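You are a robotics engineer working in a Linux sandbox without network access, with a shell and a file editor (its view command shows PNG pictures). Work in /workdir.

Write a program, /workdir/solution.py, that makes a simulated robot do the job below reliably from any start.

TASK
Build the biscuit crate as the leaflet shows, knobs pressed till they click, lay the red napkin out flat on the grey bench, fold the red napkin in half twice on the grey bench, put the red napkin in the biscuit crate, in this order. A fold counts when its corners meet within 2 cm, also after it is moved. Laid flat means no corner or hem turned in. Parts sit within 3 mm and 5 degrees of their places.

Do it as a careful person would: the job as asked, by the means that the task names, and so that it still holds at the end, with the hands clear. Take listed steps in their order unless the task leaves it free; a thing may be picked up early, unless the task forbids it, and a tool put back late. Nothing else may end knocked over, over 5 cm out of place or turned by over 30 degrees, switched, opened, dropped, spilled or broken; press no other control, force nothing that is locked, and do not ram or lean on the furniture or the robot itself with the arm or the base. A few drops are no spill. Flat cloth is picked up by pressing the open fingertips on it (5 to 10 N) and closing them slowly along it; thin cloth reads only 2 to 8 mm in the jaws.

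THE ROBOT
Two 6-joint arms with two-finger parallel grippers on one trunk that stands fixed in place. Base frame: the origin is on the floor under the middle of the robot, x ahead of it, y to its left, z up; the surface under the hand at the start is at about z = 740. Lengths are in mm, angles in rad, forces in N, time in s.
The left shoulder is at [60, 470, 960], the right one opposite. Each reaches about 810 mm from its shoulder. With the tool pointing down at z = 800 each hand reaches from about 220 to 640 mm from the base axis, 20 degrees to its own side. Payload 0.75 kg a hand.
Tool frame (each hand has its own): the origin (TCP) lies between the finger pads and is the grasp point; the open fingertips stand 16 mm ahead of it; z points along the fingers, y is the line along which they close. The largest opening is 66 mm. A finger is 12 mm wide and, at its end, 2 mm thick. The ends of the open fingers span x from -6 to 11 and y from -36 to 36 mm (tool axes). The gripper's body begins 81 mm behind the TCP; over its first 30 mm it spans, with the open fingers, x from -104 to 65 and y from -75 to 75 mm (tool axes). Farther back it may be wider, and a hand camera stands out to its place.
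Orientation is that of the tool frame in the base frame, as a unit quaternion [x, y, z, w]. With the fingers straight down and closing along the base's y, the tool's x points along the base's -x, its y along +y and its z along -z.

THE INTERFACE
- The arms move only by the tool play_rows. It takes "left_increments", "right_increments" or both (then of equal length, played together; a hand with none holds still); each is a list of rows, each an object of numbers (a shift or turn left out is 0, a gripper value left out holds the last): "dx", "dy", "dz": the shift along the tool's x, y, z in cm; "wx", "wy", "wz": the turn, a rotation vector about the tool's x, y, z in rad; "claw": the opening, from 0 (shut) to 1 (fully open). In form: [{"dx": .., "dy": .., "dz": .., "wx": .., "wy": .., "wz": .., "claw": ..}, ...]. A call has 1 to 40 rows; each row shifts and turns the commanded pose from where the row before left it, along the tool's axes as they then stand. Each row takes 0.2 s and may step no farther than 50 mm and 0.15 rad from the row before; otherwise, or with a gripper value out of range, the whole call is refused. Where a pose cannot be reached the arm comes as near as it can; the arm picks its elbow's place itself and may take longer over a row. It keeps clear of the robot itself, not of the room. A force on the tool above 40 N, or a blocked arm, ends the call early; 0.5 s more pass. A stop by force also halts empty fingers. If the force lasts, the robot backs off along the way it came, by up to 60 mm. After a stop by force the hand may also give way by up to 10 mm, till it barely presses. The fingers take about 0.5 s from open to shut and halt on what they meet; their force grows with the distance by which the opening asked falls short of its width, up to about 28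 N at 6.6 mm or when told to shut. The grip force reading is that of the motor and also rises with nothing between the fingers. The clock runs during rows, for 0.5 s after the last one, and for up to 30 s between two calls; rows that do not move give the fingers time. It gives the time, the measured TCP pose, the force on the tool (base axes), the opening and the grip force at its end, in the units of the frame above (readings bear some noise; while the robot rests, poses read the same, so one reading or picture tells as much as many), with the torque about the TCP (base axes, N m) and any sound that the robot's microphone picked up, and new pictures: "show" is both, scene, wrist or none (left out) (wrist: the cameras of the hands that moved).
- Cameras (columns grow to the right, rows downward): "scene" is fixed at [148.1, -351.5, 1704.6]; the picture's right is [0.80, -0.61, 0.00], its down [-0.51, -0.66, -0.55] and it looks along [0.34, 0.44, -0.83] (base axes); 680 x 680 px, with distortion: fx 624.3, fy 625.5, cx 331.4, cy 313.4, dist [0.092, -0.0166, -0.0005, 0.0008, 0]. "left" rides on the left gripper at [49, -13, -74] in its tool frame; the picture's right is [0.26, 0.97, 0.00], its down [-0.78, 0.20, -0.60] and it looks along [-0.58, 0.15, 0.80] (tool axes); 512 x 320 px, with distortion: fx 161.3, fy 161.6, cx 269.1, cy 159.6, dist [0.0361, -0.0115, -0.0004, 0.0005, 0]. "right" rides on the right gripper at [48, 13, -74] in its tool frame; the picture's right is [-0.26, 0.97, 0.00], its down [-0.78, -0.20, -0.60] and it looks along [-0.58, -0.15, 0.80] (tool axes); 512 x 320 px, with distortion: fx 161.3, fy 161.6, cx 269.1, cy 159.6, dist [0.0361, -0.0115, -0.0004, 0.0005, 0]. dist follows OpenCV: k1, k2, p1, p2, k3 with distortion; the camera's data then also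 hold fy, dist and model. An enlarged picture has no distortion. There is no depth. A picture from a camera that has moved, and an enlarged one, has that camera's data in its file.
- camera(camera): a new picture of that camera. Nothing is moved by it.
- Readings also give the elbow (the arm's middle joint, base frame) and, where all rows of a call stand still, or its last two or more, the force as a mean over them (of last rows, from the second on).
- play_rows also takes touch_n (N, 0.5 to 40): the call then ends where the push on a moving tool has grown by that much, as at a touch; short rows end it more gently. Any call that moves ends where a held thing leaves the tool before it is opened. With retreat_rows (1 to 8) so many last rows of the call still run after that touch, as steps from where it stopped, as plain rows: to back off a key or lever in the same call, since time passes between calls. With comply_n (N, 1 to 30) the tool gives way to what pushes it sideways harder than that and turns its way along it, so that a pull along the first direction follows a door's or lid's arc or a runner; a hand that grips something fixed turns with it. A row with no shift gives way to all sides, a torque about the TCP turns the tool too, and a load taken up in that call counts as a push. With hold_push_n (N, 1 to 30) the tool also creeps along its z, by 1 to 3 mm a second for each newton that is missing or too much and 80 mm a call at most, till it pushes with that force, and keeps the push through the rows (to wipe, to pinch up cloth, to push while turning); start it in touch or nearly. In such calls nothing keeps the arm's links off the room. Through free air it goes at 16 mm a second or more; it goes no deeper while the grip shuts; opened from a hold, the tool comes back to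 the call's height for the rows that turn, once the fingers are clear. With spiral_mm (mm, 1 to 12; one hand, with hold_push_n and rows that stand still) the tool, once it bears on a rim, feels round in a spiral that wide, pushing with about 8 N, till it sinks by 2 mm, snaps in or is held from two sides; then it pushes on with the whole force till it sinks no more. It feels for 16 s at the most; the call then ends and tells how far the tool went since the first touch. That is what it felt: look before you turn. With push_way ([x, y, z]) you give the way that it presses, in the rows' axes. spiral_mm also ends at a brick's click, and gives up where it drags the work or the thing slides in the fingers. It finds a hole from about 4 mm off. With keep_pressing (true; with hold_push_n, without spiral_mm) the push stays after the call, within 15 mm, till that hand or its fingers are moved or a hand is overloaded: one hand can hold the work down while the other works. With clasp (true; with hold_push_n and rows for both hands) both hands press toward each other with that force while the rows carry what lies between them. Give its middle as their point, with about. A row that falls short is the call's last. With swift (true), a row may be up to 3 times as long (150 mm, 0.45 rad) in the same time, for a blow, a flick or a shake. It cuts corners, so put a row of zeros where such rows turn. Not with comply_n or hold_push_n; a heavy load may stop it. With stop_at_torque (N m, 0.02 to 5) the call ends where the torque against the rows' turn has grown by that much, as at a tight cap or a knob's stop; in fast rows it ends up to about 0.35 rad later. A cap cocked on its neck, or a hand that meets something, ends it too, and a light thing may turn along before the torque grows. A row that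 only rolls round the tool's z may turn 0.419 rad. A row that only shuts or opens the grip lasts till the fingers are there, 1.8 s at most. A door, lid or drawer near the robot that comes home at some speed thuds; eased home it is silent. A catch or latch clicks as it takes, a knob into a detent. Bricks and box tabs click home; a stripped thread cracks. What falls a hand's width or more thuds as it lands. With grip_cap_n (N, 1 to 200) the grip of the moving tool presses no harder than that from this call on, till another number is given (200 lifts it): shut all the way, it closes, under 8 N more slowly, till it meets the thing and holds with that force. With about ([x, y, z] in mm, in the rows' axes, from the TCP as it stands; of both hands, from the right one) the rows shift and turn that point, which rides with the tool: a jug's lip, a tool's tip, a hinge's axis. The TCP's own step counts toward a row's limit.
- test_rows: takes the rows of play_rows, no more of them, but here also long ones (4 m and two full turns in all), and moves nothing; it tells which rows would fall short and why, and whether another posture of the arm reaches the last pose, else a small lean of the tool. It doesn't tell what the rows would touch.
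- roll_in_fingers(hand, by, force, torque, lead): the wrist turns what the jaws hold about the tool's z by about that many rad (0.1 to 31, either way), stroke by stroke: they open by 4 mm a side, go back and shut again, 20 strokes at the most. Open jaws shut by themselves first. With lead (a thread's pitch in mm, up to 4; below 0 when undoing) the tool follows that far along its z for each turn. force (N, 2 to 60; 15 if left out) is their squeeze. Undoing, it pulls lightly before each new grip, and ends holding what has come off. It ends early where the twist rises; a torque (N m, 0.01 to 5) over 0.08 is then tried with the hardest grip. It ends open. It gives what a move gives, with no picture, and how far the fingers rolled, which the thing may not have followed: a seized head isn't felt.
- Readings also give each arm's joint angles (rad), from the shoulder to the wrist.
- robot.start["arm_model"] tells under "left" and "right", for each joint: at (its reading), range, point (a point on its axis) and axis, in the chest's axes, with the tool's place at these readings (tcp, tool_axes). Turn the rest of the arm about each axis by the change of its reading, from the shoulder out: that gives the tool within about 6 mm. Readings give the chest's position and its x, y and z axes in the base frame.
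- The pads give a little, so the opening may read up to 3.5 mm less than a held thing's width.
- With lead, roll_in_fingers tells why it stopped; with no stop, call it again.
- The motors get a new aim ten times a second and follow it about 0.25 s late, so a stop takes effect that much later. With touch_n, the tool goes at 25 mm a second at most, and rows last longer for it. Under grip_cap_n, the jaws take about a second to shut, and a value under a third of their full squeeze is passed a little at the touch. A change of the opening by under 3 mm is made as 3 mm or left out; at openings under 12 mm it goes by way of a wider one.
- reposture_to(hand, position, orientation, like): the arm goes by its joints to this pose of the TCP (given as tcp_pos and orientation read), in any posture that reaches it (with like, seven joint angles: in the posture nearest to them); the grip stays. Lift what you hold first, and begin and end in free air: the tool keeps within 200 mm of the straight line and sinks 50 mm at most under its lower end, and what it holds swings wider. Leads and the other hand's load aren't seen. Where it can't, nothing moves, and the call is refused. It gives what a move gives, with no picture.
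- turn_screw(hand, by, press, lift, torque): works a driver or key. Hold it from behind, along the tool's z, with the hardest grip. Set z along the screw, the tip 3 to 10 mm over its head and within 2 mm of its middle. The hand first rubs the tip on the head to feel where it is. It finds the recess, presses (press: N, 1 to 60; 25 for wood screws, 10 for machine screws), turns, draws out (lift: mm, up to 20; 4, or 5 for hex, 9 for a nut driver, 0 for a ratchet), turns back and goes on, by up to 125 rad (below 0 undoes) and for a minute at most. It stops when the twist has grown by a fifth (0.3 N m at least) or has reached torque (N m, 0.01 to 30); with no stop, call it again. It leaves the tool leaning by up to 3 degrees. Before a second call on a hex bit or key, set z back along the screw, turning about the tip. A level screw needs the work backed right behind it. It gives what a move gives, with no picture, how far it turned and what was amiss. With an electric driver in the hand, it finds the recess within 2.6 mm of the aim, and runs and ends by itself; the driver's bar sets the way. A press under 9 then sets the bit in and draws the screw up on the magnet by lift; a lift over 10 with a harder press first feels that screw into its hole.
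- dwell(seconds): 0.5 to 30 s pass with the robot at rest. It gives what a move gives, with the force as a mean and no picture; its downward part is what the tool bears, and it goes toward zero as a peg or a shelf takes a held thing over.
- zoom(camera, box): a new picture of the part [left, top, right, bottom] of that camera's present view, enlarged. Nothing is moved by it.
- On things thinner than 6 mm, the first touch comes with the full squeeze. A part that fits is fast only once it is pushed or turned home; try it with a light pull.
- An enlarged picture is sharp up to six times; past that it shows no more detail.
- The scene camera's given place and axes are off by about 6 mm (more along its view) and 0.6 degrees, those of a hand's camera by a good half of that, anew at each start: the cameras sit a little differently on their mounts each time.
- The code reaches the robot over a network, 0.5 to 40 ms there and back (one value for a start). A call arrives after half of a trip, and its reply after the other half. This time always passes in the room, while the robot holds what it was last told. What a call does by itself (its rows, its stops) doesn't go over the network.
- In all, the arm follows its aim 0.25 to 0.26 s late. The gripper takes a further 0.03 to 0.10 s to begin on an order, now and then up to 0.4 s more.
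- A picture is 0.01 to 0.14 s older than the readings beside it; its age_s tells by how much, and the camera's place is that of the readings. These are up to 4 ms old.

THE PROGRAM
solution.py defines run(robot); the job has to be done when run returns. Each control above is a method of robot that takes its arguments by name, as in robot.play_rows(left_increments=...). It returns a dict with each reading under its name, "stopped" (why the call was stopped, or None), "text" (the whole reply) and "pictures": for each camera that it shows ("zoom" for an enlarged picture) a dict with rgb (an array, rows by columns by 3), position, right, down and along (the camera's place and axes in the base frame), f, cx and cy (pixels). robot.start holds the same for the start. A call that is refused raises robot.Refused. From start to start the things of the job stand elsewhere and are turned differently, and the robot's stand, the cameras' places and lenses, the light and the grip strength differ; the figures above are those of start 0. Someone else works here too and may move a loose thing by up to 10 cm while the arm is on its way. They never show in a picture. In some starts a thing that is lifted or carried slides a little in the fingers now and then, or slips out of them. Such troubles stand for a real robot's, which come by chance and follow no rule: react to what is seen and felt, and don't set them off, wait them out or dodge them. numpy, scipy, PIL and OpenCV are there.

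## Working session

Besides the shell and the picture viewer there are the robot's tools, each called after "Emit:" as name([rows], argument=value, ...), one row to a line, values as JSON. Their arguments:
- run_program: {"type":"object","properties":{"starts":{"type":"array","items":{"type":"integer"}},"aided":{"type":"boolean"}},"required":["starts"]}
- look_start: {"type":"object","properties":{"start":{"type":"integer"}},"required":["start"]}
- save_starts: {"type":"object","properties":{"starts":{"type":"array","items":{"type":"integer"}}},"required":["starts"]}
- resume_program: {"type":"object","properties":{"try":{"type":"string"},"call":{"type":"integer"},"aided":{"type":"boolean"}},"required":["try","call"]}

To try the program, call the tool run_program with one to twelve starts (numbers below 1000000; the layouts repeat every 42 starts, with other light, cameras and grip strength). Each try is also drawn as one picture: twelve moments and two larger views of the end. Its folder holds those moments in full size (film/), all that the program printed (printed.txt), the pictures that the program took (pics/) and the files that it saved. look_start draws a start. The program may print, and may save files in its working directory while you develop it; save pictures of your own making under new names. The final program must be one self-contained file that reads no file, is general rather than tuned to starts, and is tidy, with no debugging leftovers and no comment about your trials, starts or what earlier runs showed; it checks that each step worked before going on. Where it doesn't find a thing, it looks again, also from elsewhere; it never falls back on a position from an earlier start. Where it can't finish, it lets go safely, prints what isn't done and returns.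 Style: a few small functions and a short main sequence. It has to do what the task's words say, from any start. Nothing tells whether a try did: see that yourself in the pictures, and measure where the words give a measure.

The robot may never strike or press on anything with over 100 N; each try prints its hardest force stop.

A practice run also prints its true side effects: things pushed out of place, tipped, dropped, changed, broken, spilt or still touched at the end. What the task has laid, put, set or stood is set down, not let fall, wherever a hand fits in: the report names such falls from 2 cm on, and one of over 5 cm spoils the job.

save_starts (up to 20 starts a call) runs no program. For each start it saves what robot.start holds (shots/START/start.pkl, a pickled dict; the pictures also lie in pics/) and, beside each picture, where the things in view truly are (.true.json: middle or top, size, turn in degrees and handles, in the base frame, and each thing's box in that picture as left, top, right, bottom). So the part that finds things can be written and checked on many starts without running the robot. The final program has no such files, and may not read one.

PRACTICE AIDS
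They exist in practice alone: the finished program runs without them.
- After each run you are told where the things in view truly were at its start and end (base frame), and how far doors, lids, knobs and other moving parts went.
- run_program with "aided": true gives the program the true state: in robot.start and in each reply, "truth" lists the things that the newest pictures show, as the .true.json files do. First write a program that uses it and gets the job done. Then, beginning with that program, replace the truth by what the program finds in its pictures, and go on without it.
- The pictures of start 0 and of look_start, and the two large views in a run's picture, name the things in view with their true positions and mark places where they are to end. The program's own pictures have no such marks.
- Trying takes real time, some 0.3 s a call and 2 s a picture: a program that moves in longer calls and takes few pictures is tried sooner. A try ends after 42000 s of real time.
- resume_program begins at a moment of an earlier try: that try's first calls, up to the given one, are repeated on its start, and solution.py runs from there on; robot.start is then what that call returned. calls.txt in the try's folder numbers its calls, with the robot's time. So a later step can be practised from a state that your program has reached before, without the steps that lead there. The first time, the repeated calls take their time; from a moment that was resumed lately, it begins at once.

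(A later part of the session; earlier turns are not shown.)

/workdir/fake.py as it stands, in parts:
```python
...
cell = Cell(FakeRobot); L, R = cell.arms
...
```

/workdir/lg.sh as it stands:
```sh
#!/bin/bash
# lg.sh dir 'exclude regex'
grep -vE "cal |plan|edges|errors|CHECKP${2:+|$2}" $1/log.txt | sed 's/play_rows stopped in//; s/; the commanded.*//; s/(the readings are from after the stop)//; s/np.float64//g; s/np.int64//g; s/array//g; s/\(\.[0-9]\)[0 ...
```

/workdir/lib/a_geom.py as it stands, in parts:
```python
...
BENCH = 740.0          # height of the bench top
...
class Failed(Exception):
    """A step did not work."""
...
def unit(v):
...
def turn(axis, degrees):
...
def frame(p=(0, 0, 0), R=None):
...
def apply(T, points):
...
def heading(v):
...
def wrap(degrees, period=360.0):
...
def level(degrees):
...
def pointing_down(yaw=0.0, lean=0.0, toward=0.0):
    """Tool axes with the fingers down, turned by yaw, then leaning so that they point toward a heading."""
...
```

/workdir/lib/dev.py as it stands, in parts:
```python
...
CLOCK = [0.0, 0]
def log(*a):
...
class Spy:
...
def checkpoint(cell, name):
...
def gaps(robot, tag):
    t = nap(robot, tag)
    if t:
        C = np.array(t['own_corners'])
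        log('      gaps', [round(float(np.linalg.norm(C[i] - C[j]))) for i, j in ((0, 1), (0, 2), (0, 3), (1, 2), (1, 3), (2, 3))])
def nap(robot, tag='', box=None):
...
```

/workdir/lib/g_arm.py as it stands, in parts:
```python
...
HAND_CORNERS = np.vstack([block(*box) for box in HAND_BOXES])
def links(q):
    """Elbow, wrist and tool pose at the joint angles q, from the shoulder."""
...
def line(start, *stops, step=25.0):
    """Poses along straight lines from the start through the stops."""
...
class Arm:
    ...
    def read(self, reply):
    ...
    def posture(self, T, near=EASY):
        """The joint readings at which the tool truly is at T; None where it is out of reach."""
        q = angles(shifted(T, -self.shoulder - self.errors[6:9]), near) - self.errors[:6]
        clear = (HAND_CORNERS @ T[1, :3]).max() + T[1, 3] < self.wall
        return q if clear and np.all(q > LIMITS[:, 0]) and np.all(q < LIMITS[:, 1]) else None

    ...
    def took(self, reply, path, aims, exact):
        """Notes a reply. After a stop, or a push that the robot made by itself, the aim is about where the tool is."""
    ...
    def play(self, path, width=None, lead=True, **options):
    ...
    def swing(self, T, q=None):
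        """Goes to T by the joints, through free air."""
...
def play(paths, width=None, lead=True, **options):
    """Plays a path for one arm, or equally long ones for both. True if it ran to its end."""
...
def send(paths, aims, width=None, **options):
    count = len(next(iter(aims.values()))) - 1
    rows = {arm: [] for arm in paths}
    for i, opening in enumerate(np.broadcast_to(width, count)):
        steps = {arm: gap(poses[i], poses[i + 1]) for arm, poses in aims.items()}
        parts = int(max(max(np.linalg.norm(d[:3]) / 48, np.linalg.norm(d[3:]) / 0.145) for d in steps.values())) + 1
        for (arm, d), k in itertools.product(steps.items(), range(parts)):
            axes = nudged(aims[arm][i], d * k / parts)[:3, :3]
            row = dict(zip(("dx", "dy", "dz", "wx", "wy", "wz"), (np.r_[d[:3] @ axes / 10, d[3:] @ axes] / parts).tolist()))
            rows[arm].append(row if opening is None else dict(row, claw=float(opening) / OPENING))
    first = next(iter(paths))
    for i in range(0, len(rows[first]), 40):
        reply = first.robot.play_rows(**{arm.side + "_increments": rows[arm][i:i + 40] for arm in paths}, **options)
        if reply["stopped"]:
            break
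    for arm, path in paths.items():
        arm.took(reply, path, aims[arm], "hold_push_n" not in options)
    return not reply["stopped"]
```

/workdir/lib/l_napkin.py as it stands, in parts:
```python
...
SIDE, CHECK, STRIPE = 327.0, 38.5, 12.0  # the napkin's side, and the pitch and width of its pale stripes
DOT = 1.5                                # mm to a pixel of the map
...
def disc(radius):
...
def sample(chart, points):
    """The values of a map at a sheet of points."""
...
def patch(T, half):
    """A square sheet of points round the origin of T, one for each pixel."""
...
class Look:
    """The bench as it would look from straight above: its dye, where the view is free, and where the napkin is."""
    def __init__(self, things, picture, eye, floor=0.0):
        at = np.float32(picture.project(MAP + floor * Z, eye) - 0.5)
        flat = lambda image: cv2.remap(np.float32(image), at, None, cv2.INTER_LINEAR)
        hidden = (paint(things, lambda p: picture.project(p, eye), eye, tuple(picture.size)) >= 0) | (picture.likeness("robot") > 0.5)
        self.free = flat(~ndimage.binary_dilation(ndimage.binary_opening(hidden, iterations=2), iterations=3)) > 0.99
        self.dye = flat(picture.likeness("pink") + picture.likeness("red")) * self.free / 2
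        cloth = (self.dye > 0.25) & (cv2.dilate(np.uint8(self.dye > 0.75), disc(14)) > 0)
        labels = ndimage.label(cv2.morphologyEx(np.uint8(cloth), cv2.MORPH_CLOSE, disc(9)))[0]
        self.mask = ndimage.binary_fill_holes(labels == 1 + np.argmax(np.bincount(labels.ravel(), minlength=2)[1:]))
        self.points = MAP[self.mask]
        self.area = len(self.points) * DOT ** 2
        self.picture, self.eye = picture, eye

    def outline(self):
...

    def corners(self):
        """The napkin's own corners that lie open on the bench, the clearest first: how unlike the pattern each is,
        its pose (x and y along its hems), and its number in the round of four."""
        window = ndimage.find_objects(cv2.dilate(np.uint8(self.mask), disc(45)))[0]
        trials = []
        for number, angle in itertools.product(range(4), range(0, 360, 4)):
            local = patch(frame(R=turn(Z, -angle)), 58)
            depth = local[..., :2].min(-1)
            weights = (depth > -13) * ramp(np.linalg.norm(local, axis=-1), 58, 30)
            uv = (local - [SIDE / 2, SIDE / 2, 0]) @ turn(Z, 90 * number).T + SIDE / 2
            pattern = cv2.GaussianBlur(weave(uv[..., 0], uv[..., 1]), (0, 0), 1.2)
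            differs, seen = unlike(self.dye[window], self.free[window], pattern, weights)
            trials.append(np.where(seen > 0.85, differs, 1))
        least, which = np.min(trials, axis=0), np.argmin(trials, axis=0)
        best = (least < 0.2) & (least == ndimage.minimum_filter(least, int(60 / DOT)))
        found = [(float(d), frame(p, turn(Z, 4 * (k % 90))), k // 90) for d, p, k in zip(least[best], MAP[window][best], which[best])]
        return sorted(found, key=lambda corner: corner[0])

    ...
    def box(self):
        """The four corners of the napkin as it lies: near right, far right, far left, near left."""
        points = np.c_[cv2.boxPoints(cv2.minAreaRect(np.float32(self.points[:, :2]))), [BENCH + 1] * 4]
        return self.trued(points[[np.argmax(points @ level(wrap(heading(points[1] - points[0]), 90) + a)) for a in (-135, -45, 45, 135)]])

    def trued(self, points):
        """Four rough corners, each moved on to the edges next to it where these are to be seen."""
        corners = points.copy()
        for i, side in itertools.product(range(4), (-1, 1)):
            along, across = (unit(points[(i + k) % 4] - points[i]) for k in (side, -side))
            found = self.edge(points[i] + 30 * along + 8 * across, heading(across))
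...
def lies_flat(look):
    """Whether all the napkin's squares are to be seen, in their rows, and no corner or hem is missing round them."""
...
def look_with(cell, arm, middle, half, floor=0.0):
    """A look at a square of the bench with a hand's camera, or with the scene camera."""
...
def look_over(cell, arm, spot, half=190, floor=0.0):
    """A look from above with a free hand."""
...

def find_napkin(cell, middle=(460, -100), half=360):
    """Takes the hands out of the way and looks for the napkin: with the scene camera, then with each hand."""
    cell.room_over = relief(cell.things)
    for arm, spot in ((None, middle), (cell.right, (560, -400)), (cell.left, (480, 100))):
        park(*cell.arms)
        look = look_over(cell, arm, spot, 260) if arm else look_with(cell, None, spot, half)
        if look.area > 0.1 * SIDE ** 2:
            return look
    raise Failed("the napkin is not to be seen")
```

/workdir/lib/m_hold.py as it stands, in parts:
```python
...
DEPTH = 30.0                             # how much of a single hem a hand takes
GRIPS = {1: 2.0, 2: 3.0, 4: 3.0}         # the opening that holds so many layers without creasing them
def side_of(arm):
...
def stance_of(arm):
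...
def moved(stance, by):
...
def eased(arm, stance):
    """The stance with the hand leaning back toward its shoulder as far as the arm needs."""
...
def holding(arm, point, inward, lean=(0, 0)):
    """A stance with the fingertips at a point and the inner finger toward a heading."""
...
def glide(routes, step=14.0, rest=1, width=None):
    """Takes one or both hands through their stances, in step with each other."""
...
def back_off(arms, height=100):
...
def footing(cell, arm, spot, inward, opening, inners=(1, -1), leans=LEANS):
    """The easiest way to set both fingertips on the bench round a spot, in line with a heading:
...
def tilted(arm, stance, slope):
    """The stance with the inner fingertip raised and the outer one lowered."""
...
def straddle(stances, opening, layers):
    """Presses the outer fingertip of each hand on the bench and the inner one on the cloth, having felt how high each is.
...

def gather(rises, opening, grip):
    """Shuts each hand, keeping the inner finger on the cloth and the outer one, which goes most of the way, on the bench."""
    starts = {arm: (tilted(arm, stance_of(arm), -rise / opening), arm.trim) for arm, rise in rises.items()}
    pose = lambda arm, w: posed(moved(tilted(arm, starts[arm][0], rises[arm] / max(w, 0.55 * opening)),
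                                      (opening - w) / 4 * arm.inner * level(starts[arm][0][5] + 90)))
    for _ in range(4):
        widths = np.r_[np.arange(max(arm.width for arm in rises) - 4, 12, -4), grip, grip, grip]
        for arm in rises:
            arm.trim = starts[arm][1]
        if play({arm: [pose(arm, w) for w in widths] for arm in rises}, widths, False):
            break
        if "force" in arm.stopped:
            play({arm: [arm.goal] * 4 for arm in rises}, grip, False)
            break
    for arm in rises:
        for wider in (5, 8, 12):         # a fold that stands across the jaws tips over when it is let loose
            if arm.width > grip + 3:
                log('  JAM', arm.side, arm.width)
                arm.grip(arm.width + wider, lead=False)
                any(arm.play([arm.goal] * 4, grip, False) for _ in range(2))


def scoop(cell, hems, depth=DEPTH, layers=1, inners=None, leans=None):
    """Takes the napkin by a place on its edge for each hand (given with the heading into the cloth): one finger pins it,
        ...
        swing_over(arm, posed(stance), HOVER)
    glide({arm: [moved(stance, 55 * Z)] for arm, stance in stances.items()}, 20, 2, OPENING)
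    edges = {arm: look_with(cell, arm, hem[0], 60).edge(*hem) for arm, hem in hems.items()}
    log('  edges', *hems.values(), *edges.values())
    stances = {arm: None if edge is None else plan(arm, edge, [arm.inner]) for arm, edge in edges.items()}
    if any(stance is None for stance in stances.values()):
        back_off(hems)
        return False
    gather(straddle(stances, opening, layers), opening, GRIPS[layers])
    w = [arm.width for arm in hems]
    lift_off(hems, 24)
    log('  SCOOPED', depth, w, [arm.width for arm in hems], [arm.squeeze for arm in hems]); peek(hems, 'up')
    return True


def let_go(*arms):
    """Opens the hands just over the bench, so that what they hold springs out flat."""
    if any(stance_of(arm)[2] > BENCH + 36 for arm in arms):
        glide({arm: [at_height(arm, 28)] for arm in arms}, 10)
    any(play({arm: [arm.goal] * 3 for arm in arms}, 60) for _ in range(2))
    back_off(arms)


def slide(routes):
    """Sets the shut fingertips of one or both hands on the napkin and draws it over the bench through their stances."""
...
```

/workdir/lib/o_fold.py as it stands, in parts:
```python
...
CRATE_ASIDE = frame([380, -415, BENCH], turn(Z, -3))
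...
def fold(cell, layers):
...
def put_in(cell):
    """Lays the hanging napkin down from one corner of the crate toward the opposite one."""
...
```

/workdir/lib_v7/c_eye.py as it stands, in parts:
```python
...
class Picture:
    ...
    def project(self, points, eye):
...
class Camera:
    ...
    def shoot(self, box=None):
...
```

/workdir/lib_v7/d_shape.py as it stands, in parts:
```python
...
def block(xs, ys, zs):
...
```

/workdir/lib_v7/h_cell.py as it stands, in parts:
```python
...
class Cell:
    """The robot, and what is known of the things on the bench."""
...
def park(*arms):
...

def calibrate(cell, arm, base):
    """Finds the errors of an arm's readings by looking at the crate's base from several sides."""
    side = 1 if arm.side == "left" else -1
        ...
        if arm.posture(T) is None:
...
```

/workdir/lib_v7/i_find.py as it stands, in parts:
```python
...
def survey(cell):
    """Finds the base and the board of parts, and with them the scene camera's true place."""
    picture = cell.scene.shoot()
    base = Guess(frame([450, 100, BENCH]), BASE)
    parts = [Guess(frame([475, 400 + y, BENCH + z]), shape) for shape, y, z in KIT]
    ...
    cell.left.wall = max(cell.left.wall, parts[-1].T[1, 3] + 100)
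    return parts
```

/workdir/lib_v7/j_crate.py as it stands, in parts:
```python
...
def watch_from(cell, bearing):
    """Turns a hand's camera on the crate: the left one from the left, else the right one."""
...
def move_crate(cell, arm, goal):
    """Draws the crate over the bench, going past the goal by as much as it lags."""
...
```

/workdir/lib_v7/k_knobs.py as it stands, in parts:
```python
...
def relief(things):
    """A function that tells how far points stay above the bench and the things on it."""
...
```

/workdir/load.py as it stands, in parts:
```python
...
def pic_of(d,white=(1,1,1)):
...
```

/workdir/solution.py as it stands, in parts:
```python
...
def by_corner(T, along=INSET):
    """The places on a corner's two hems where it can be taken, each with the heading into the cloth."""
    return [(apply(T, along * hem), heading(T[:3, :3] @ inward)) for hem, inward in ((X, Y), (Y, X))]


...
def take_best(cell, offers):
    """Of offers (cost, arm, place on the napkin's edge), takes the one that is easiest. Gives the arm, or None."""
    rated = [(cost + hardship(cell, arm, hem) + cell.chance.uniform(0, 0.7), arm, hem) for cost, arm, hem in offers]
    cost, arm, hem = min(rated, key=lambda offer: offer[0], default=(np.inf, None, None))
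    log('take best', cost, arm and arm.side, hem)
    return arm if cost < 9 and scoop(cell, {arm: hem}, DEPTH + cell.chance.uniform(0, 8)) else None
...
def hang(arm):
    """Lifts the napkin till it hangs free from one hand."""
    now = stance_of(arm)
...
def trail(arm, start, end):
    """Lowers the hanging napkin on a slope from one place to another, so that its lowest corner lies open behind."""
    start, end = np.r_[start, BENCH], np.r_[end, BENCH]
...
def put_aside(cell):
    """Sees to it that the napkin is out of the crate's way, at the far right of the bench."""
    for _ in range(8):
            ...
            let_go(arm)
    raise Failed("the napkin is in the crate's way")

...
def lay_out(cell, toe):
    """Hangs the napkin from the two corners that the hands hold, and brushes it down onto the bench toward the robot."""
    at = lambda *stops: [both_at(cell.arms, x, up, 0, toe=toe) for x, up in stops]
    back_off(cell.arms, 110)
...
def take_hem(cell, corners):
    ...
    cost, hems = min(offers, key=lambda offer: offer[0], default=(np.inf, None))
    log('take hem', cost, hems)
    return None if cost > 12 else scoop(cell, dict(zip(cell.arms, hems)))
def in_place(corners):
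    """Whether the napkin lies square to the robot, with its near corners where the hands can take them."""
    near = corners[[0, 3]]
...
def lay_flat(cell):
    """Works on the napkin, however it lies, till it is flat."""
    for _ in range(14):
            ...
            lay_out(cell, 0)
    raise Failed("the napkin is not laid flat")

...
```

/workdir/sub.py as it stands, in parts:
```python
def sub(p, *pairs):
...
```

```bash
cd /workdir; cp -r lib lib_v8; grep -n "def block" -A4 lib/d_shape.py; grep -n "def relief" -B1 -A22 lib/k_knobs.py; grep -n "def hand_points" -A14 lib/k_knobs.py; cat sub.py
python3 - <<'E'
from sub import sub
sub('lib/g_arm.py',
("""        clear = (HAND_CORNERS @ T[1, :3]).max() + T[1, 3] < self.wall
        return q if clear and""",
"""        x, y, z = apply(T, HAND_CORNERS).T
        by_shelf, by_leaflet = (x > 490) & (y < -570), (y > -190) & (z < 1020) & (x > 655 + 0.45 * (z - BENCH))
        clear = y.max() < self.wall and not np.any(by_shelf | by_leaflet)
        return q if clear and"""))
sub('lib/h_cell.py',
("""def calibrate(""",
'''def clear_view(cell, middle):
    """Takes the hands to where they hide least of a place from the scene camera."""
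    arm, eye = cell.right, cell.scene_eye[:3, 3]
    sights = unit(np.r_[middle[:2], BENCH] + block(*[np.linspace(-210, 210, 11)] * 2, [0]) - eye)

    def hidden(T):
        elbow, wrist, tool = links(arm.posture(T))
        body = np.linspace([0 * Z, elbow, wrist], [elbow, wrist, tool[:3, 3]], 8).reshape(-1, 3) + arm.shoulder - eye
        return np.mean(np.linalg.norm(np.cross(sights[:, None], body), axis=-1).min(1) < 65)

    park(*cell.arms)
    rest = min(arm.goal, frame([230, -620, 950], pointing_down(-40)), frame([760, -450, 930], pointing_down(0, 50)), key=hidden)
    if rest is not arm.goal:
        arm.swing(rest)


def calibrate('''))
sub('lib/i_find.py',
("""    picture = cell.scene.shoot()
""","""    clear_view(cell, (450, 90))
    picture = cell.scene.shoot()
"""),
("""    return parts
""","""    park(cell.right)
    return parts
"""))
sub('lib/l_napkin.py',
("""        self.picture, self.eye = picture, eye
""","""        self.whole = self.area > 0.1 * SIDE ** 2 and np.sum(cv2.dilate(np.uint8(self.mask), disc(6)) & ~self.free) < 0.004 * len(self.points)
        self.picture, self.eye = picture, eye
"""),
("""        return self.trued(points[[np.argmax(points @ level(wrap(heading(points[1] - points[0]), 90) + a)) for a in (-135, -45, 45, 135)]])
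""",'''        return self.trued(points[[np.argmax(points @ level(wrap(heading(points[1] - points[0]), 90) + a)) for a in (-135, -45, 45, 135)]])

    def tips(self):
        """The points of the napkin that reach farthest into the corners of its box."""
        box = self.box()
        return self.points[np.argmax(self.points @ (box - box.mean(0)).T, axis=0)]
'''))
s=open('lib/l_napkin.py').read()
s=s[:s.index('def find_napkin')]+'''def find_napkin(cell, near=(455, 0), half=360):
    """Looks for the napkin with the scene camera, and with the hands' cameras where that does not show all of it."""
    cell.room_over = relief(cell.things)
    clear_view(cell, near)
    looks = [look_with(cell, None, near, half)]
    for spot in ((480, -250), (620, -400), (470, 80)):
        park(*cell.arms)
        if looks[-1].whole:
            return looks[-1]
        spot = looks[-1].points.mean(0) if looks[-1].area > 0.04 * SIDE ** 2 else spot
        looks.append(look_over(cell, cell.left if spot[1] > -120 else cell.right, spot, 260))
    park(*cell.arms)
    look = max(looks, key=lambda look: look.area)
    if look.area < 0.1 * SIDE ** 2:
        raise Failed("the napkin is not to be seen")
    return look
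'''
open('lib/l_napkin.py','w').write(s)
E
python3 - <<'E'
import os; os.chdir('/workdir')
exec(open('fake.py').read())
for T in (frame([230, -620, 950], pointing_down(-40)), frame([760, -450, 930], pointing_down(0, 50))): print(R.posture(T), apply(T,HAND_CORNERS).min(0), apply(T,HAND_CORNERS).max(0))
E
```

```text
5:def block(xs, ys, zs):
6-    return np.array([[x, y, z] for x in xs for y in ys for z in zs], float)
7-
8-
9-def lathe(profile, at=(0, 0), sides=32):
17-
18:def relief(things):
19-    """A function that tells how far points stay above the bench and the things on it."""
20-    heights = np.full((1800, 1200), BENCH, np.float32)
21-    for points in sorted((apply(t.T, v) for t in things for v in t.shape.vertices), key=lambda p: p[:, 2].max()):
22-        cv2.fillConvexPoly(heights, cv2.convexHull((points[:, :2] + [0, 900]).round().astype(np.int32)), points[:, 2].max())
23-    heights = cv2.dilate(heights, np.ones((3, 3)))
24-    return lambda p: (p[:, 2] - heights[(p[:, 1] + 900).astype(int), p[:, 0].astype(int).clip(0)]).min()
25-
26-
27-def knob_at(head, tilt, toward):
28-    """The pose of a knob with its head at a point, tipped by tilt toward a heading."""
29-    return frame(head, turn(Z, toward) @ turn(Y, tilt)) @ frame(-BULB)
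30-
31-
32-def match_knob(views, place, cell=0.7, half=48):
33-    """Rough poses of a knob near a place, the likeliest first: its outline is tried in all attitudes on the red in each picture."""
34-    span, patches = (np.arange(-half, half) + 0.5) * cell, []
35-    for picture, eye in views:
36-        sight = unit(place - eye.T[:3, 3])
37-        axes = np.array([unit(np.cross(sight, X)), unit(np.cross(sight, np.cross(sight, X)))])
38-        at = picture.project(place + span[None, :, None] * axes[0] + span[:, None, None] * axes[1], eye.T) - 0.5
39-        sign = 2 * picture.likeness("red") - 1 + 0.5 * picture.likeness("robot")
40-        patches.append((axes, cv2.remap(sign, at.astype(np.float32), None, cv2.INTER_LINEAR)))
8:def hand_points(opening):
9-    """Points all over the hand, in tool axes."""
10-    points = [block(*[np.linspace(a, b, (b - a) // 9 + 2) for a, b in box]) for box in HAND_BOXES]
11-    for z in np.r_[17:-10:-3, -10:-70:-8]:
12-        back, front, thick = (np.interp(z, [-45, -25, 0, 17], v) for v in ([-28, -20, -9, -1.5], [30, 24, 15, 9], [27, 22, 10, 2]))
13-        ys = opening / 2 + np.linspace(0, thick, 4)
14-        points.append(block(np.linspace(back, front, 6), np.r_[ys, -ys], [z]))
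15-    return np.vstack(points)
16-
17-
18-def relief(things):
19-    """A function that tells how far points stay above the bench and the things on it."""
20-    heights = np.full((1800, 1200), BENCH, np.float32)
21-    for points in sorted((apply(t.T, v) for t in things for v in t.shape.vertices), key=lambda p: p[:, 2].max()):
22-        cv2.fillConvexPoly(heights, cv2.convexHull((points[:, :2] + [0, 900]).round().astype(np.int32)), points[:, 2].max())
def sub(p, *pairs):
    p = p if '/' in p else '/workdir/lib/' + p; s = open(p).read()
    for a, b in pairs:
        assert s.count(a) == 1, (p, a, s.count(a))
        s = s.replace(a, b)
    open(p, 'w').write(s)
[-0.72 -0.37  2.32  0.    1.19 -0.02] [ 154.65 -719.87 1014.  ] [ 341.46 -542.77 1200.  ]
[ 0.04  0.79  1.01 -0.06  0.47  0.08] [ 539.56 -529.    918.28] [ 771.01 -371.   1125.17]
```

```bash
cd /workdir; python3 - <<'E'
from sub import sub
sub('lib/l_napkin.py',
("""    def corners(self):""",
'''    def rim(self):
        """Places all round the outline, each with the heading into the cloth and how well the stripes run with the outline there."""
        outline, places = self.outline(), []
        for point, way in list(zip(outline, np.roll(outline, -14, axis=0) - np.roll(outline, 14, axis=0)))[::8]:
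            inward = max(heading(way) + 90, heading(way) - 90, key=lambda h: sample(self.mask, patch(frame(point + 9 * level(h)), 6)).sum())
            dye = sample(self.dye, patch(frame(point + 27 * level(inward), turn(Z, inward)), 26))
            places.append((point, inward, (dye.mean(0).var() + dye.mean(1).var()) / (dye.var() + 1e-3)))
        return places

    def corners(self):'''))
E
cat > tmp/t1.py <<'E'
exec(open('load.py').read())
import sys
ims=[]
for f in sys.argv[1:]:
    d=pickle.load(open(f,'rb')); look=Look([],pic_of(d),d['eye'])
    m=look.points.mean(0); h=200;N=280
    xs=m[0]+np.linspace(h,-h,N); ys=m[1]+np.linspace(h,-h,N)
    P=np.stack(np.broadcast_arrays(xs[:,None],ys[None,:],741.),-1)
    im=cv2.remap(look.picture.rgb,(look.picture.project(P,look.eye)-0.5).astype(np.float32),None,cv2.INTER_LINEAR)
    px=lambda p:(int((m[1]+h-p[1])*N/2/h),int((m[0]+h-p[0])*N/2/h))
    for p,inw,s in look.rim():
        cv2.line(im,px(p),px(p-s*s*25*level(inw)),(0,200,0) if s>0.8 else (255,200,0) if s>0.65 else (0,0,255),2)
    ims.append(im)
while len(ims)%5: ims.append(ims[0]*0)
cv2.imwrite('tmp/m.jpg',np.vstack([np.hstack(ims[i:i+5]) for i in range(0,len(ims),5)])[...,::-1])
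E
d=runs/085_start1; python3 tmp/t1.py $d/v0{236,305,334,437,503,608,639,704,283,482}*.pkl
```

```text
(no output)
```

View /workdir/tmp/m.jpg

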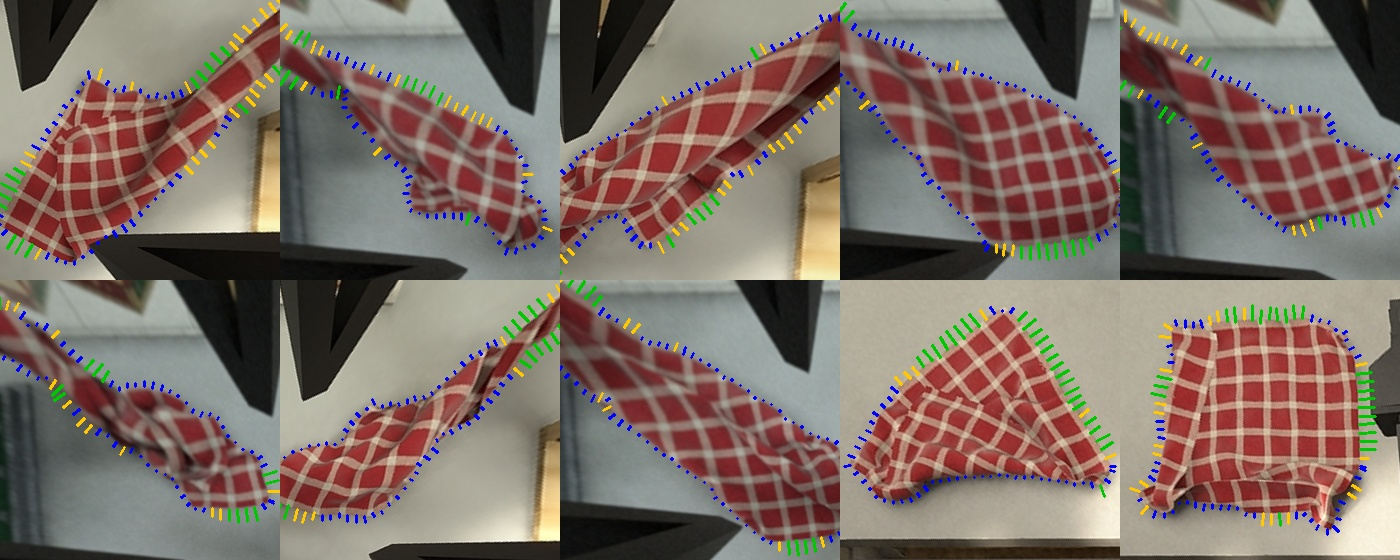

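```bash
cd /workdir; cat > lib/n_flat.py <<'E'


# ---------------------------------------------------------------- laying the napkin flat

NEAR_HEM = 295.0                         # the napkin is laid out from here
SPAN = SIDE - 2 * DEPTH + 1              # how far apart the hands are when they hold the two ends of a hem
DIAGONALS = np.array([[-1, -1, 0], [1, -1, 0], [1, 1, 0], [-1, 1, 0]])
FLAT_AT = [NEAR_HEM + SIDE / 2, 0, BENCH + 1] + SIDE / 2 * DIAGONALS      # where its corners belong


def by_corner(T):
    """The places on a corner's two hems where it can be taken, each with the heading into the cloth."""
    return [(apply(T, (DEPTH - 1) * hem), heading(T[:3, :3] @ inward)) for hem, inward in ((X, Y), (Y, X))]


def hardship(cell, arm, hem):
    return footing(cell, arm, hem[0] + (DEPTH / 2 - 7) * level(hem[1]), hem[1], DEPTH + 16)[0]


def take_best(cell, offers):
    """Of offers (cost, arm, place on the napkin's edge), takes the one that is easiest. Gives the arm, or None."""
    offers = sorted(((cost + cell.chance.uniform(0, 0.7), arm, hem) for cost, arm, hem in offers), key=lambda offer: offer[0])
    rated = [(cost + hardship(cell, arm, hem), arm, hem) for cost, arm, hem in offers[:24]]
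    cost, arm, hem = min(rated, key=lambda offer: offer[0], default=(np.inf, None, None))
    log('take best', cost, arm and arm.side, hem)
    return arm if cost < 9 and scoop(cell, {arm: hem}) else None


def corner_offers(corners, arms):
    return [(50 * max(differs - 0.13, 0), arm, hem) for differs, T, _ in corners for hem in by_corner(T) for arm in arms]


def rim_offers(look, arms, away_from):
    """Places on the napkin's outline: the cheapest are those on a hem, far from a given point."""
    rim = look.rim()
    far = np.array([np.linalg.norm(point - away_from) for point, _, _ in rim])
    return [(4.5 - 2 * hemlike + (far.max() - d) / 30, arm, (point, inward)) for (point, inward, hemlike), d in zip(rim, far) for arm in arms]


def hang(arm):
    """Lifts the napkin till it hangs free from one hand."""
    now = stance_of(arm)
    inward = now[5] + 90 * arm.inner
    glide({arm: [holding(arm, [min(now[0], 590), now[1], z], inward) for z in (BENCH + 200, BENCH + 445)]}, 22)


def shake(arm):
    rows = []
    for d in (-45 * Z, 90 * Z, -90 * Z, 90 * Z, -90 * Z, 45 * Z, 50 * X, -100 * X, 100 * X, -100 * X, 50 * X, 0 * X, 0 * X, 0 * X, 0 * X):
        rows.append(dict(zip(("dx", "dy", "dz"), (d @ arm.aim[:3, :3] / 10).tolist())))
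    arm.took(arm.robot.play_rows(**{arm.side + "_increments": rows}, swift=True), [arm.goal], [arm.aim], True)


def trail(arm, start, end):
    """Lowers the hanging napkin on a slope from one place to another, so that its lowest corner lies open behind."""
    start, end = np.r_[start, BENCH], np.r_[end, BENCH]
    inward, now = heading(start - end), stance_of(arm)
    over = holding(arm, start + 445 * Z, inward)
    glide({arm: [holding(arm, [now[0], max(now[1], min(start[1], -190)), now[2]], now[5] + 90 * arm.inner), over]}, 22, 5)
    t = nap(arm.robot, 'hung')
    if t and min(c[2] for c in t['own_corners']) > 800:
        shake(arm); glide({arm: [over]}, 22, 3); nap(arm.robot, 'shaken')
    glide({arm: [holding(arm, start + k * (end - start) + up * Z, inward) for k, up in ((0.25, 385), (0.6, 270), (1, 120))]})


def put_aside(cell):
    """Sees to it that the napkin is out of the crate's way, at the far right of the bench."""
    for _ in range(8):
        look = find_napkin(cell, (480, -270))
        nap(cell.robot, 'aside'); log('in lane', np.sum(look.points[:, 0] < 535) * DOT ** 2, look.area)
        if np.sum(look.points[:, 0] < 535) * DOT ** 2 < 300:
            return
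        arm = take_best(cell, corner_offers(look.corners(), [cell.right]) + rim_offers(look, [cell.right], look.points.mean(0)))
        if arm:
            hang(arm)
            trail(arm, (640, -230), (650, -465))
            let_go(arm)
    raise Failed("the napkin is in the crate's way")


def carry(inwards, span, stops, **options):
    """Takes both hands, side by side, through stops (x, height), each with its inner finger toward its heading."""
    glide({arm: [holding(arm, [x, side_of(arm) * span / 2, BENCH + up], inward) for x, up in stops] for arm, inward in inwards.items()}, **options)


def lay_out(cell, unsure=None):
    """Hangs the napkin from the two corners that the hands hold, and brushes it down onto the bench toward the robot.
    A hand that may have either hem of its corner is turned toward the other hand."""
    turned = 90 - heading(stance_of(cell.left) - stance_of(cell.right))
    inwards = {arm: -70 * side_of(arm) if arm is unsure else stance_of(arm)[5] + 90 * arm.inner + turned for arm in cell.arms}
    log('lay out', [float(wrap(v)) for v in inwards.values()], turned)
    back_off(cell.arms, 110)
    carry(inwards, SPAN, ((470, 335), (605, 330)), step=22, rest=5)
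    nap(cell.robot, 'hang2')
    carry(inwards, SPAN, ((535, 262), (462, 203), (378, 115), (335, 55), (NEAR_HEM + DEPTH + 2, 26)), step=12)
    let_go(*cell.arms)


def by_the_tail(cell, holder, other):
    """With the hem beside the opposite corner in the other hand, the napkin hangs with a neighbouring corner lowest.
    Laid down, it shows that corner, and the other hand takes it."""
    back_off(cell.arms, 110)
    inwards = {arm: 180 + 50 * side_of(arm) for arm in cell.arms}
    carry(inwards, 296, ((400, 300), (275, 295)), step=20, rest=5)
    carry(inwards, 296, ((380, 230), (500, 130), (590, 30)))
    nap(cell.robot, 'tri')
    let_go(other)
    for _ in range(2):
        look = look_over(cell, other, (400, 0))
        apex = look.points[np.argmin(look.points[:, 0])]
        near = [corner for corner in look.corners() if corner[1][0, 3] < apex[0] + 45]
        log('apex', apex, [(round(d, 2), T[:2, 3].round()) for d, T, _ in near])
        if take_best(cell, corner_offers(near, [other]) + rim_offers(look, [other], apex + 400 * X)):
            return True


def next_corner(cell, holder):
    """With one corner in a hand, trails the napkin over the bench and gets a neighbouring corner into the other hand.
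    Where there is no way to one, that hand takes over by the trailing end. Gives the hand that was first, or None."""
    for _ in range(4):
        other, side = next(arm for arm in cell.arms if arm is not holder), side_of(holder)
        park(other)
        hang(holder)
        trail(holder, (320, -150 * side), (575, 205 * side))
        nap(cell.robot, 'kite')
        look, head = look_over(cell, other, (420, -20 * side), 210), stance_of(holder)[:3] * [1, 1, 0] + BENCH * Z
        tail = look.points[np.argmax((look.points - head) @ [-0.6, -0.8 * side, 0])]
        length, corners = np.linalg.norm(tail - head), look.corners()
        flanks = [c for c in corners if c[0] < 0.16 and 170 < np.linalg.norm(c[1][:3, 3] - head) < min(length - 70, 275)]
        hems = [(abs(np.linalg.norm(point - tail) - 125) / 20 + 8 * (1 - hemlike), other, (point, inward)) for point, inward, hemlike in look.rim()
                if hemlike > 0.7 and 70 < np.linalg.norm(point - tail) < 160 and (point - head) @ level(inward) < -90]
        log('KITE', length, tail, 'flanks', [(round(d, 2), T[:2, 3].round()) for d, T, _ in flanks], 'hems', len(hems))
        if length > 310 and take_best(cell, corner_offers(flanks, [other])):
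            return holder
        if length > 310 and take_best(cell, hems):
            if by_the_tail(cell, holder, other):
                return holder
            break
        if not take_best(cell, corner_offers([c for c in corners if np.linalg.norm(c[1][:3, 3] - head) > 170], [other]) + rim_offers(look, [other], head + 100 * Z)):
            break
        let_go(holder)
        holder = other
    let_go(holder)


def take_hem(cell, corners):
    """Takes two corners that lie open at the ends of one hem, one with each hand. None if there are no such corners."""
    offers = []
    for (a, left, _), (b, right, _) in itertools.permutations(corners, 2):
        across = left[:3, 3] - right[:3, 3]
        if 265 < np.linalg.norm(across) < SIDE + 15 and across[1] > -40 and min(max(unit(across) @ T[:3, :2] * k) for T, k in ((left, -1), (right, 1))) > 0.87:
            holds = [min(((hardship(cell, arm, hem) + cell.chance.uniform(0, 1), hem) for hem in by_corner(T)), key=lambda hold: hold[0])
                     for arm, T in zip(cell.arms, (left, right))]
            offers.append((20 * (a + b - 0.2) + holds[0][0] + holds[1][0], [hem for _, hem in holds]))
    cost, hems = min(offers, key=lambda offer: offer[0], default=(np.inf, None))
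    log('take hem', cost, hems, len(offers))
    return None if cost > 14 else scoop(cell, dict(zip(cell.arms, hems)))


def stretch(cell, tips):
    """Draws the two near or the two far corners out to their places with the fingertips."""
    shifts = FLAT_AT + 4 * DIAGONALS - tips
    pair = max([3, 0], [2, 1], key=lambda pair: np.sum((shifts * DIAGONALS)[pair]) + 0.5 * np.abs(shifts[pair, 1].sum()))
    routes = {}
    for arm, i in zip(cell.arms, pair):
        spot = tips[i] + 36 * unit(tips.mean(0) - tips[i]) + 2 * Z
        last = eased(arm, np.r_[spot + shifts[i], 0, 0, heading(spot - arm.shoulder)])
        routes[arm] = [moved(last, -shifts[i]), last]
    log('STRETCH', pair, shifts[:, :2].ravel())
    slide(routes)


def in_place(corners):
    """Whether the napkin lies square to the robot, with its near corners where the hands can take them."""
    near = corners[[0, 3]]
    return np.all(np.abs(near[:, 0] - NEAR_HEM - 7) < 25) and abs(near[:, 1].mean()) < 45


def lay_flat(cell, rounds=30):
    """Works on the napkin, however it lies, till it is flat."""
    stretches, near = 0, (600, -330)
    for _ in range(rounds):
        look = find_napkin(cell, near)
        nap(cell.robot, 'round')
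        box, tips, near = look.box(), look.tips(), look.points.mean(0)
        if lies_flat(look) and in_place(box):
            return
        spread, whole = look.area / SIDE ** 2, np.linalg.norm(tips - box, axis=1) < 32
        log('   tips', np.linalg.norm(tips - box, axis=1), 'off', np.abs(tips - FLAT_AT).max())
        if spread > 0.8 and whole.all() and np.abs(tips - FLAT_AT).max() < 75 and stretches < 4:
            stretches += 1
            stretch(cell, tips)
            continue
        stretches, corners = 0, look.corners()
        log('CORNERS', [(round(d, 2), T[:2, 3].round(), round(heading(T[:, 0])), n) for d, T, n in corners])
        corners += [(0.2, frame(tips[i], turn(Z, heading(box[(i + 1) % 4] - box[i]))), 0) for i in range(4) if whole[i] and spread > 0.7]
        taken = take_hem(cell, corners)
        if taken:
            lay_out(cell)
        elif taken is None or cell.chance.uniform() < 0.4:
            holder = take_best(cell, corner_offers(corners, cell.arms) + rim_offers(look, cell.arms, near))
            holder = holder and next_corner(cell, holder)
            if holder:
                lay_out(cell, holder)
        near = FLAT_AT.mean(0)
        if CLOCK[0] > P.get('until', 1e9): break
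    raise Failed("the napkin is not laid flat")
E
python3 - <<'E'
from sub import sub
sub('lib/m_hold.py',
("widths, False):\n            break","widths, False, grip_cap_n=2.5 * layers + 1.5):\n            break"),
("def gather(rises, opening, grip):","def gather(rises, opening, layers):"),
("    starts = {arm: (tilted(","    grip, starts = GRIPS[layers], {arm: (tilted("),
("gather(straddle(stances, opening, layers), opening, GRIPS[layers])","gather(straddle(stances, opening, layers), opening, layers)"),
("any(play({arm: [arm.goal] * 3 for arm in arms}, 60) for _ in range(2))","any(play({arm: [arm.goal] * 3 for arm in arms}, 60, grip_cap_n=200) for _ in range(2))"))
E
cat > exp/w1.py <<'E'


def run(robot):
    robot = Spy(robot); P['until'] = 800
    cell = Cell(robot); L, R = cell.arms
    try:
        parts = survey(cell)
        calibrate(cell, L, cell.base); park(L); calibrate(cell, R, cell.base)
        put_aside(cell); checkpoint(cell, 'aside')
        watch_from(cell, 130)
        for y in (-50, -180, -300):
            if cell.base.T[1, 3] > y + 40: drag(cell, frame([385, y, BENCH], turn(Z, -3)))
        drag(cell, CRATE_ASIDE); checkpoint(cell, 'swapped')
        cloth(cell)
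    except Failed as e:
        log('FAILED', e); print('FAILED', e)


def drag(cell, goal):
    LOOSE[:] = [20, 20, 0.25]
    move_crate(cell, cell.right, goal)


def cloth(cell, first=0):
    for k, step in list(enumerate((lambda: lay_flat(cell), lambda: fold(cell, 1), lambda: fold(cell, 2), lambda: put_in(cell))))[first:]:
        log('==== step', k); step(); checkpoint(cell, 'step%d' % k)
    park(*cell.arms)
E
grep -n "arrived" lib/j_crate.py; sed -n '/swapped/,$p' runs/084_start1/log.txt | head -0; ./lg.sh runs/084_start1 | sed -n '/NAP aside/,/step 0/p' | cut -c1-150 | head -60;  ./lg.sh runs/084_start5 | tail -22
```

```text
84:    arrived = lambda: np.all(np.abs(gap(base.T, goal)[[0, 1, 5]]) < [9, 9, 0.1])
87:        if arrived():
104:                if arrived():
  51 #100    NAP aside [[441, -255, 740], [388, -229, 757], [434, -199, 771], [572, -304, 741]] 0.25 796.00
  51 #100 in lane 9261.00 12622.50
  51 #100 take best 0.33 right (([ 490.1, -114.2,  741. ]), -112.0)
  62 #107    NAP aside [[441, -255, 740], [388, -229, 757], [434, -199, 771], [572, -304, 741]] 0.25 796.00
  62 #107 in lane 9247.50 12570.75
  62 #107 take best 0.17 right (([ 456.3, -128.6,  741. ]), -22.0)
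  83 #116   straddle [-1.5  1.2 -0.5  1.6]
  88 #118   SCOOPED 37.85 [3.1] [2.7] [5.0]
 124 #128    NAP aside [[753, -318, 741], [562, -413, 744], [655, -437, 796], [661, -329, 741]] 0.21 808.00
 124 #128 in lane 0.00 19460.25
 126 #129 move [-36.5 -34.4  -5.4]
 129 #132 crate 0 0.83 [-0.  0.  0.]
 133 #134 post r p [311.9 -84.2 785.9] err [0.5 1.2 0.9] [ 0.  -0.1 -0. ] F [3.7 2.7 8.1] w 21.80
 136 #136 crate 0 0.83 [-0.6  0.   0.1]
 136 #136   dragged [-4.  -2.1 -0.1] [ 8.7 11.4 -4.7]
 140 #140 crate 0 0.88 [-0.4 -0.3 -0. ]
 140 #140 move [-3.6 -1.7 -0.1]
 140 #140 move [  -8.6 -416.7   -0.1]
 143 #143 crate 0 0.86 [0.2 0.  0. ]
 147 #145 post r p [ 268.5 -106.6  786.4] err [0.4 0.6 1.4] [ 0.2  0.1 -0.2] F [ 1.7  1.7 10.9] w 21.60
 166 #149 crate 0 0.02 [1.1 0.8 0.7]
 166 #152 crate 1 0.37 [-2.1  3.7 -1.5]
 166 #152   dragged [ 42.  -47.1 -25.5] [-6.8  8.5  6.1]
 169 #153    STOP  row 7 (right hand): the held thing left the tool
 169 #154 crate 0 0.03 [0.  0.  0.3]
 169 #157 crate 1 0.47 [-2.4  4.2 -1.8]
 169 #157   dragged [ 39.  -41.4 -28.2] [-1.7 -0.5  0.9]
 173 #159 crate 0 0.04 [-0.9 -0.8 -0. ]
 173 #162 crate 1 0.47 [-2.9  6.  -1.8]
 173 #162   dragged [ 38.9 -41.4 -28.2] [-7.8  0.   3.5]
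 177 #164 crate 0 0.07 [ 0.1 -0.4  0.9]
 177 #167 crate 1 0.46 [-5.2  7.2 -1.8]
 177 #167   dragged [ 38.9 -41.4 -28.2] [-9.3 -1.4  2. ]
 182 #171 crate 0 0.36 [-0.1  0.7 -0. ]
 182 #171 move [ 38.9 -42.  -28.1]
 186 #174 crate 0 0.37 [-0.   0.1 -0. ]
 190 #176 post r p [ 288.1 -527.4  786. ] err [ 2.3 -1.5  1. ] [-0.1 -0.7 -0.1] F [ 2.4 -1.   9.5] w 21.80
 193 #178 crate 0 0.04 [ 0.1  1.9 -0.7]
 193 #181 crate 1 0.41 [-1.9  2.7 -1.5]
 193 #181   dragged [ 19.2 -19.4 -10.5] [ 7.2 -4.8 -6.5]
 195 #183 crate 0 0.05 [ 2.9  1.2 -0. ]
 195 #186 crate 1 0.50 [-1.3  5.  -1.8]
 195 #186   dragged [ 16.7 -23.9 -10.2] [ 3.8 -2.8 -0.5]
 198 #188 crate 0 0.08 [-1.6 -1.   0.1]
 198 #191 crate 1 0.48 [ 3.1  0.1 -3.8]
 198 #191   dragged [ -5.9 -12.4  -2.2] [-8.1  2.6  4.7]
 200 #193 crate 0 0.08 [ 2.8  3.  -1.6]
 200 #196 crate 1 0.46 [-0.8  3.5 -1.3]
 200 #196   dragged [-16.6   9.5   4.3] [ 8.6 -0.9 -5.8]
 205 #200 crate 0 0.32 [-0.2 -0.1 -0.3]
 205 #200 move [-16.4   9.6   4.6]
 208 #203 crate 0 0.33 [ 0.1 -0.2  0. ]
 212 #205 post r p [ 299.1 -294.1  786. ] err [1.5 1.5 1. ] [ 0.3 -0.4 -0.3] F [ 0.9 -0.8  8.5] w 21.80
 213 #207 crate 0 0.34 [ 0.6  0.3 -0.7]
 213 #207   dragged [-2.1  0.   0.7] [ 9.8  3.9 -6.6]
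 217 #211 crate 0 0.35 [-0.6  0.5  0.1]
 217 #211 move [-1.5 -0.5  0.7]
 217 #211 ==== step 0
 109 #119 crate 0 0.78 [-0.4 -0.5 -0.2]
 109 #119 move [ 3.8 -6.  -1.1]
 109 #119 move [  -1.2 -421.    -1.1]
 113 #122 crate 0 0.78 [ 0.   0.1 -0. ]
 117 #124 post r p [ 262.  -103.9  785.3] err [-0.4  1.   0.3] [ 0.3 -0.2 -0.2] F [-2.4 -5.5  6. ] w 21.60
 135 #127    STOP  row 3 (right hand): the held thing left the tool
 135 #128 crate 0 0.03 [-0.5  0.1 -0.4]
 135 #131 crate 1 0.57 [-1.9  0.   0.4]
 135 #131   dragged [ 41.  -60.1 -30.4] [0.3 0.3 1.1]
 139 #133 crate 0 0.04 [ 0.4  0.2 -0.5]
 139 #136 crate 1 0.60 [-3.4  2.8  0.5]
 139 #136   dragged [ 41.  -60.1 -30.5] [-7.9  0.1  2.9]
 144 #138 crate 0 0.04 [ 0.  -0.1  0.6]
 144 #141 crate 1 0.14 [-3.1  7.9 -2.1]
 144 #145 crate 2 0.05 [-0.5 -1.4  0.7]
 144 #149 crate 3 0.59 [ 1.  -1.5  0.5]
 144 #149   dragged [ 41.5 -59.8 -30.5] [-8.1 -1.   2.6]
 149 #151 crate 0 0.02 [-0.2  0.7 -0.2]
 149 #154 crate 1 0.08 [ 2.1 -2.4  0.9]
 149 #158 crate 2 0.11 [-1.4  1.7 -0.8]
 149 #162 crate 3 0.23 [-1.   3.3  3.9]
 149 #163 FAILED the crate is not to be seen
```

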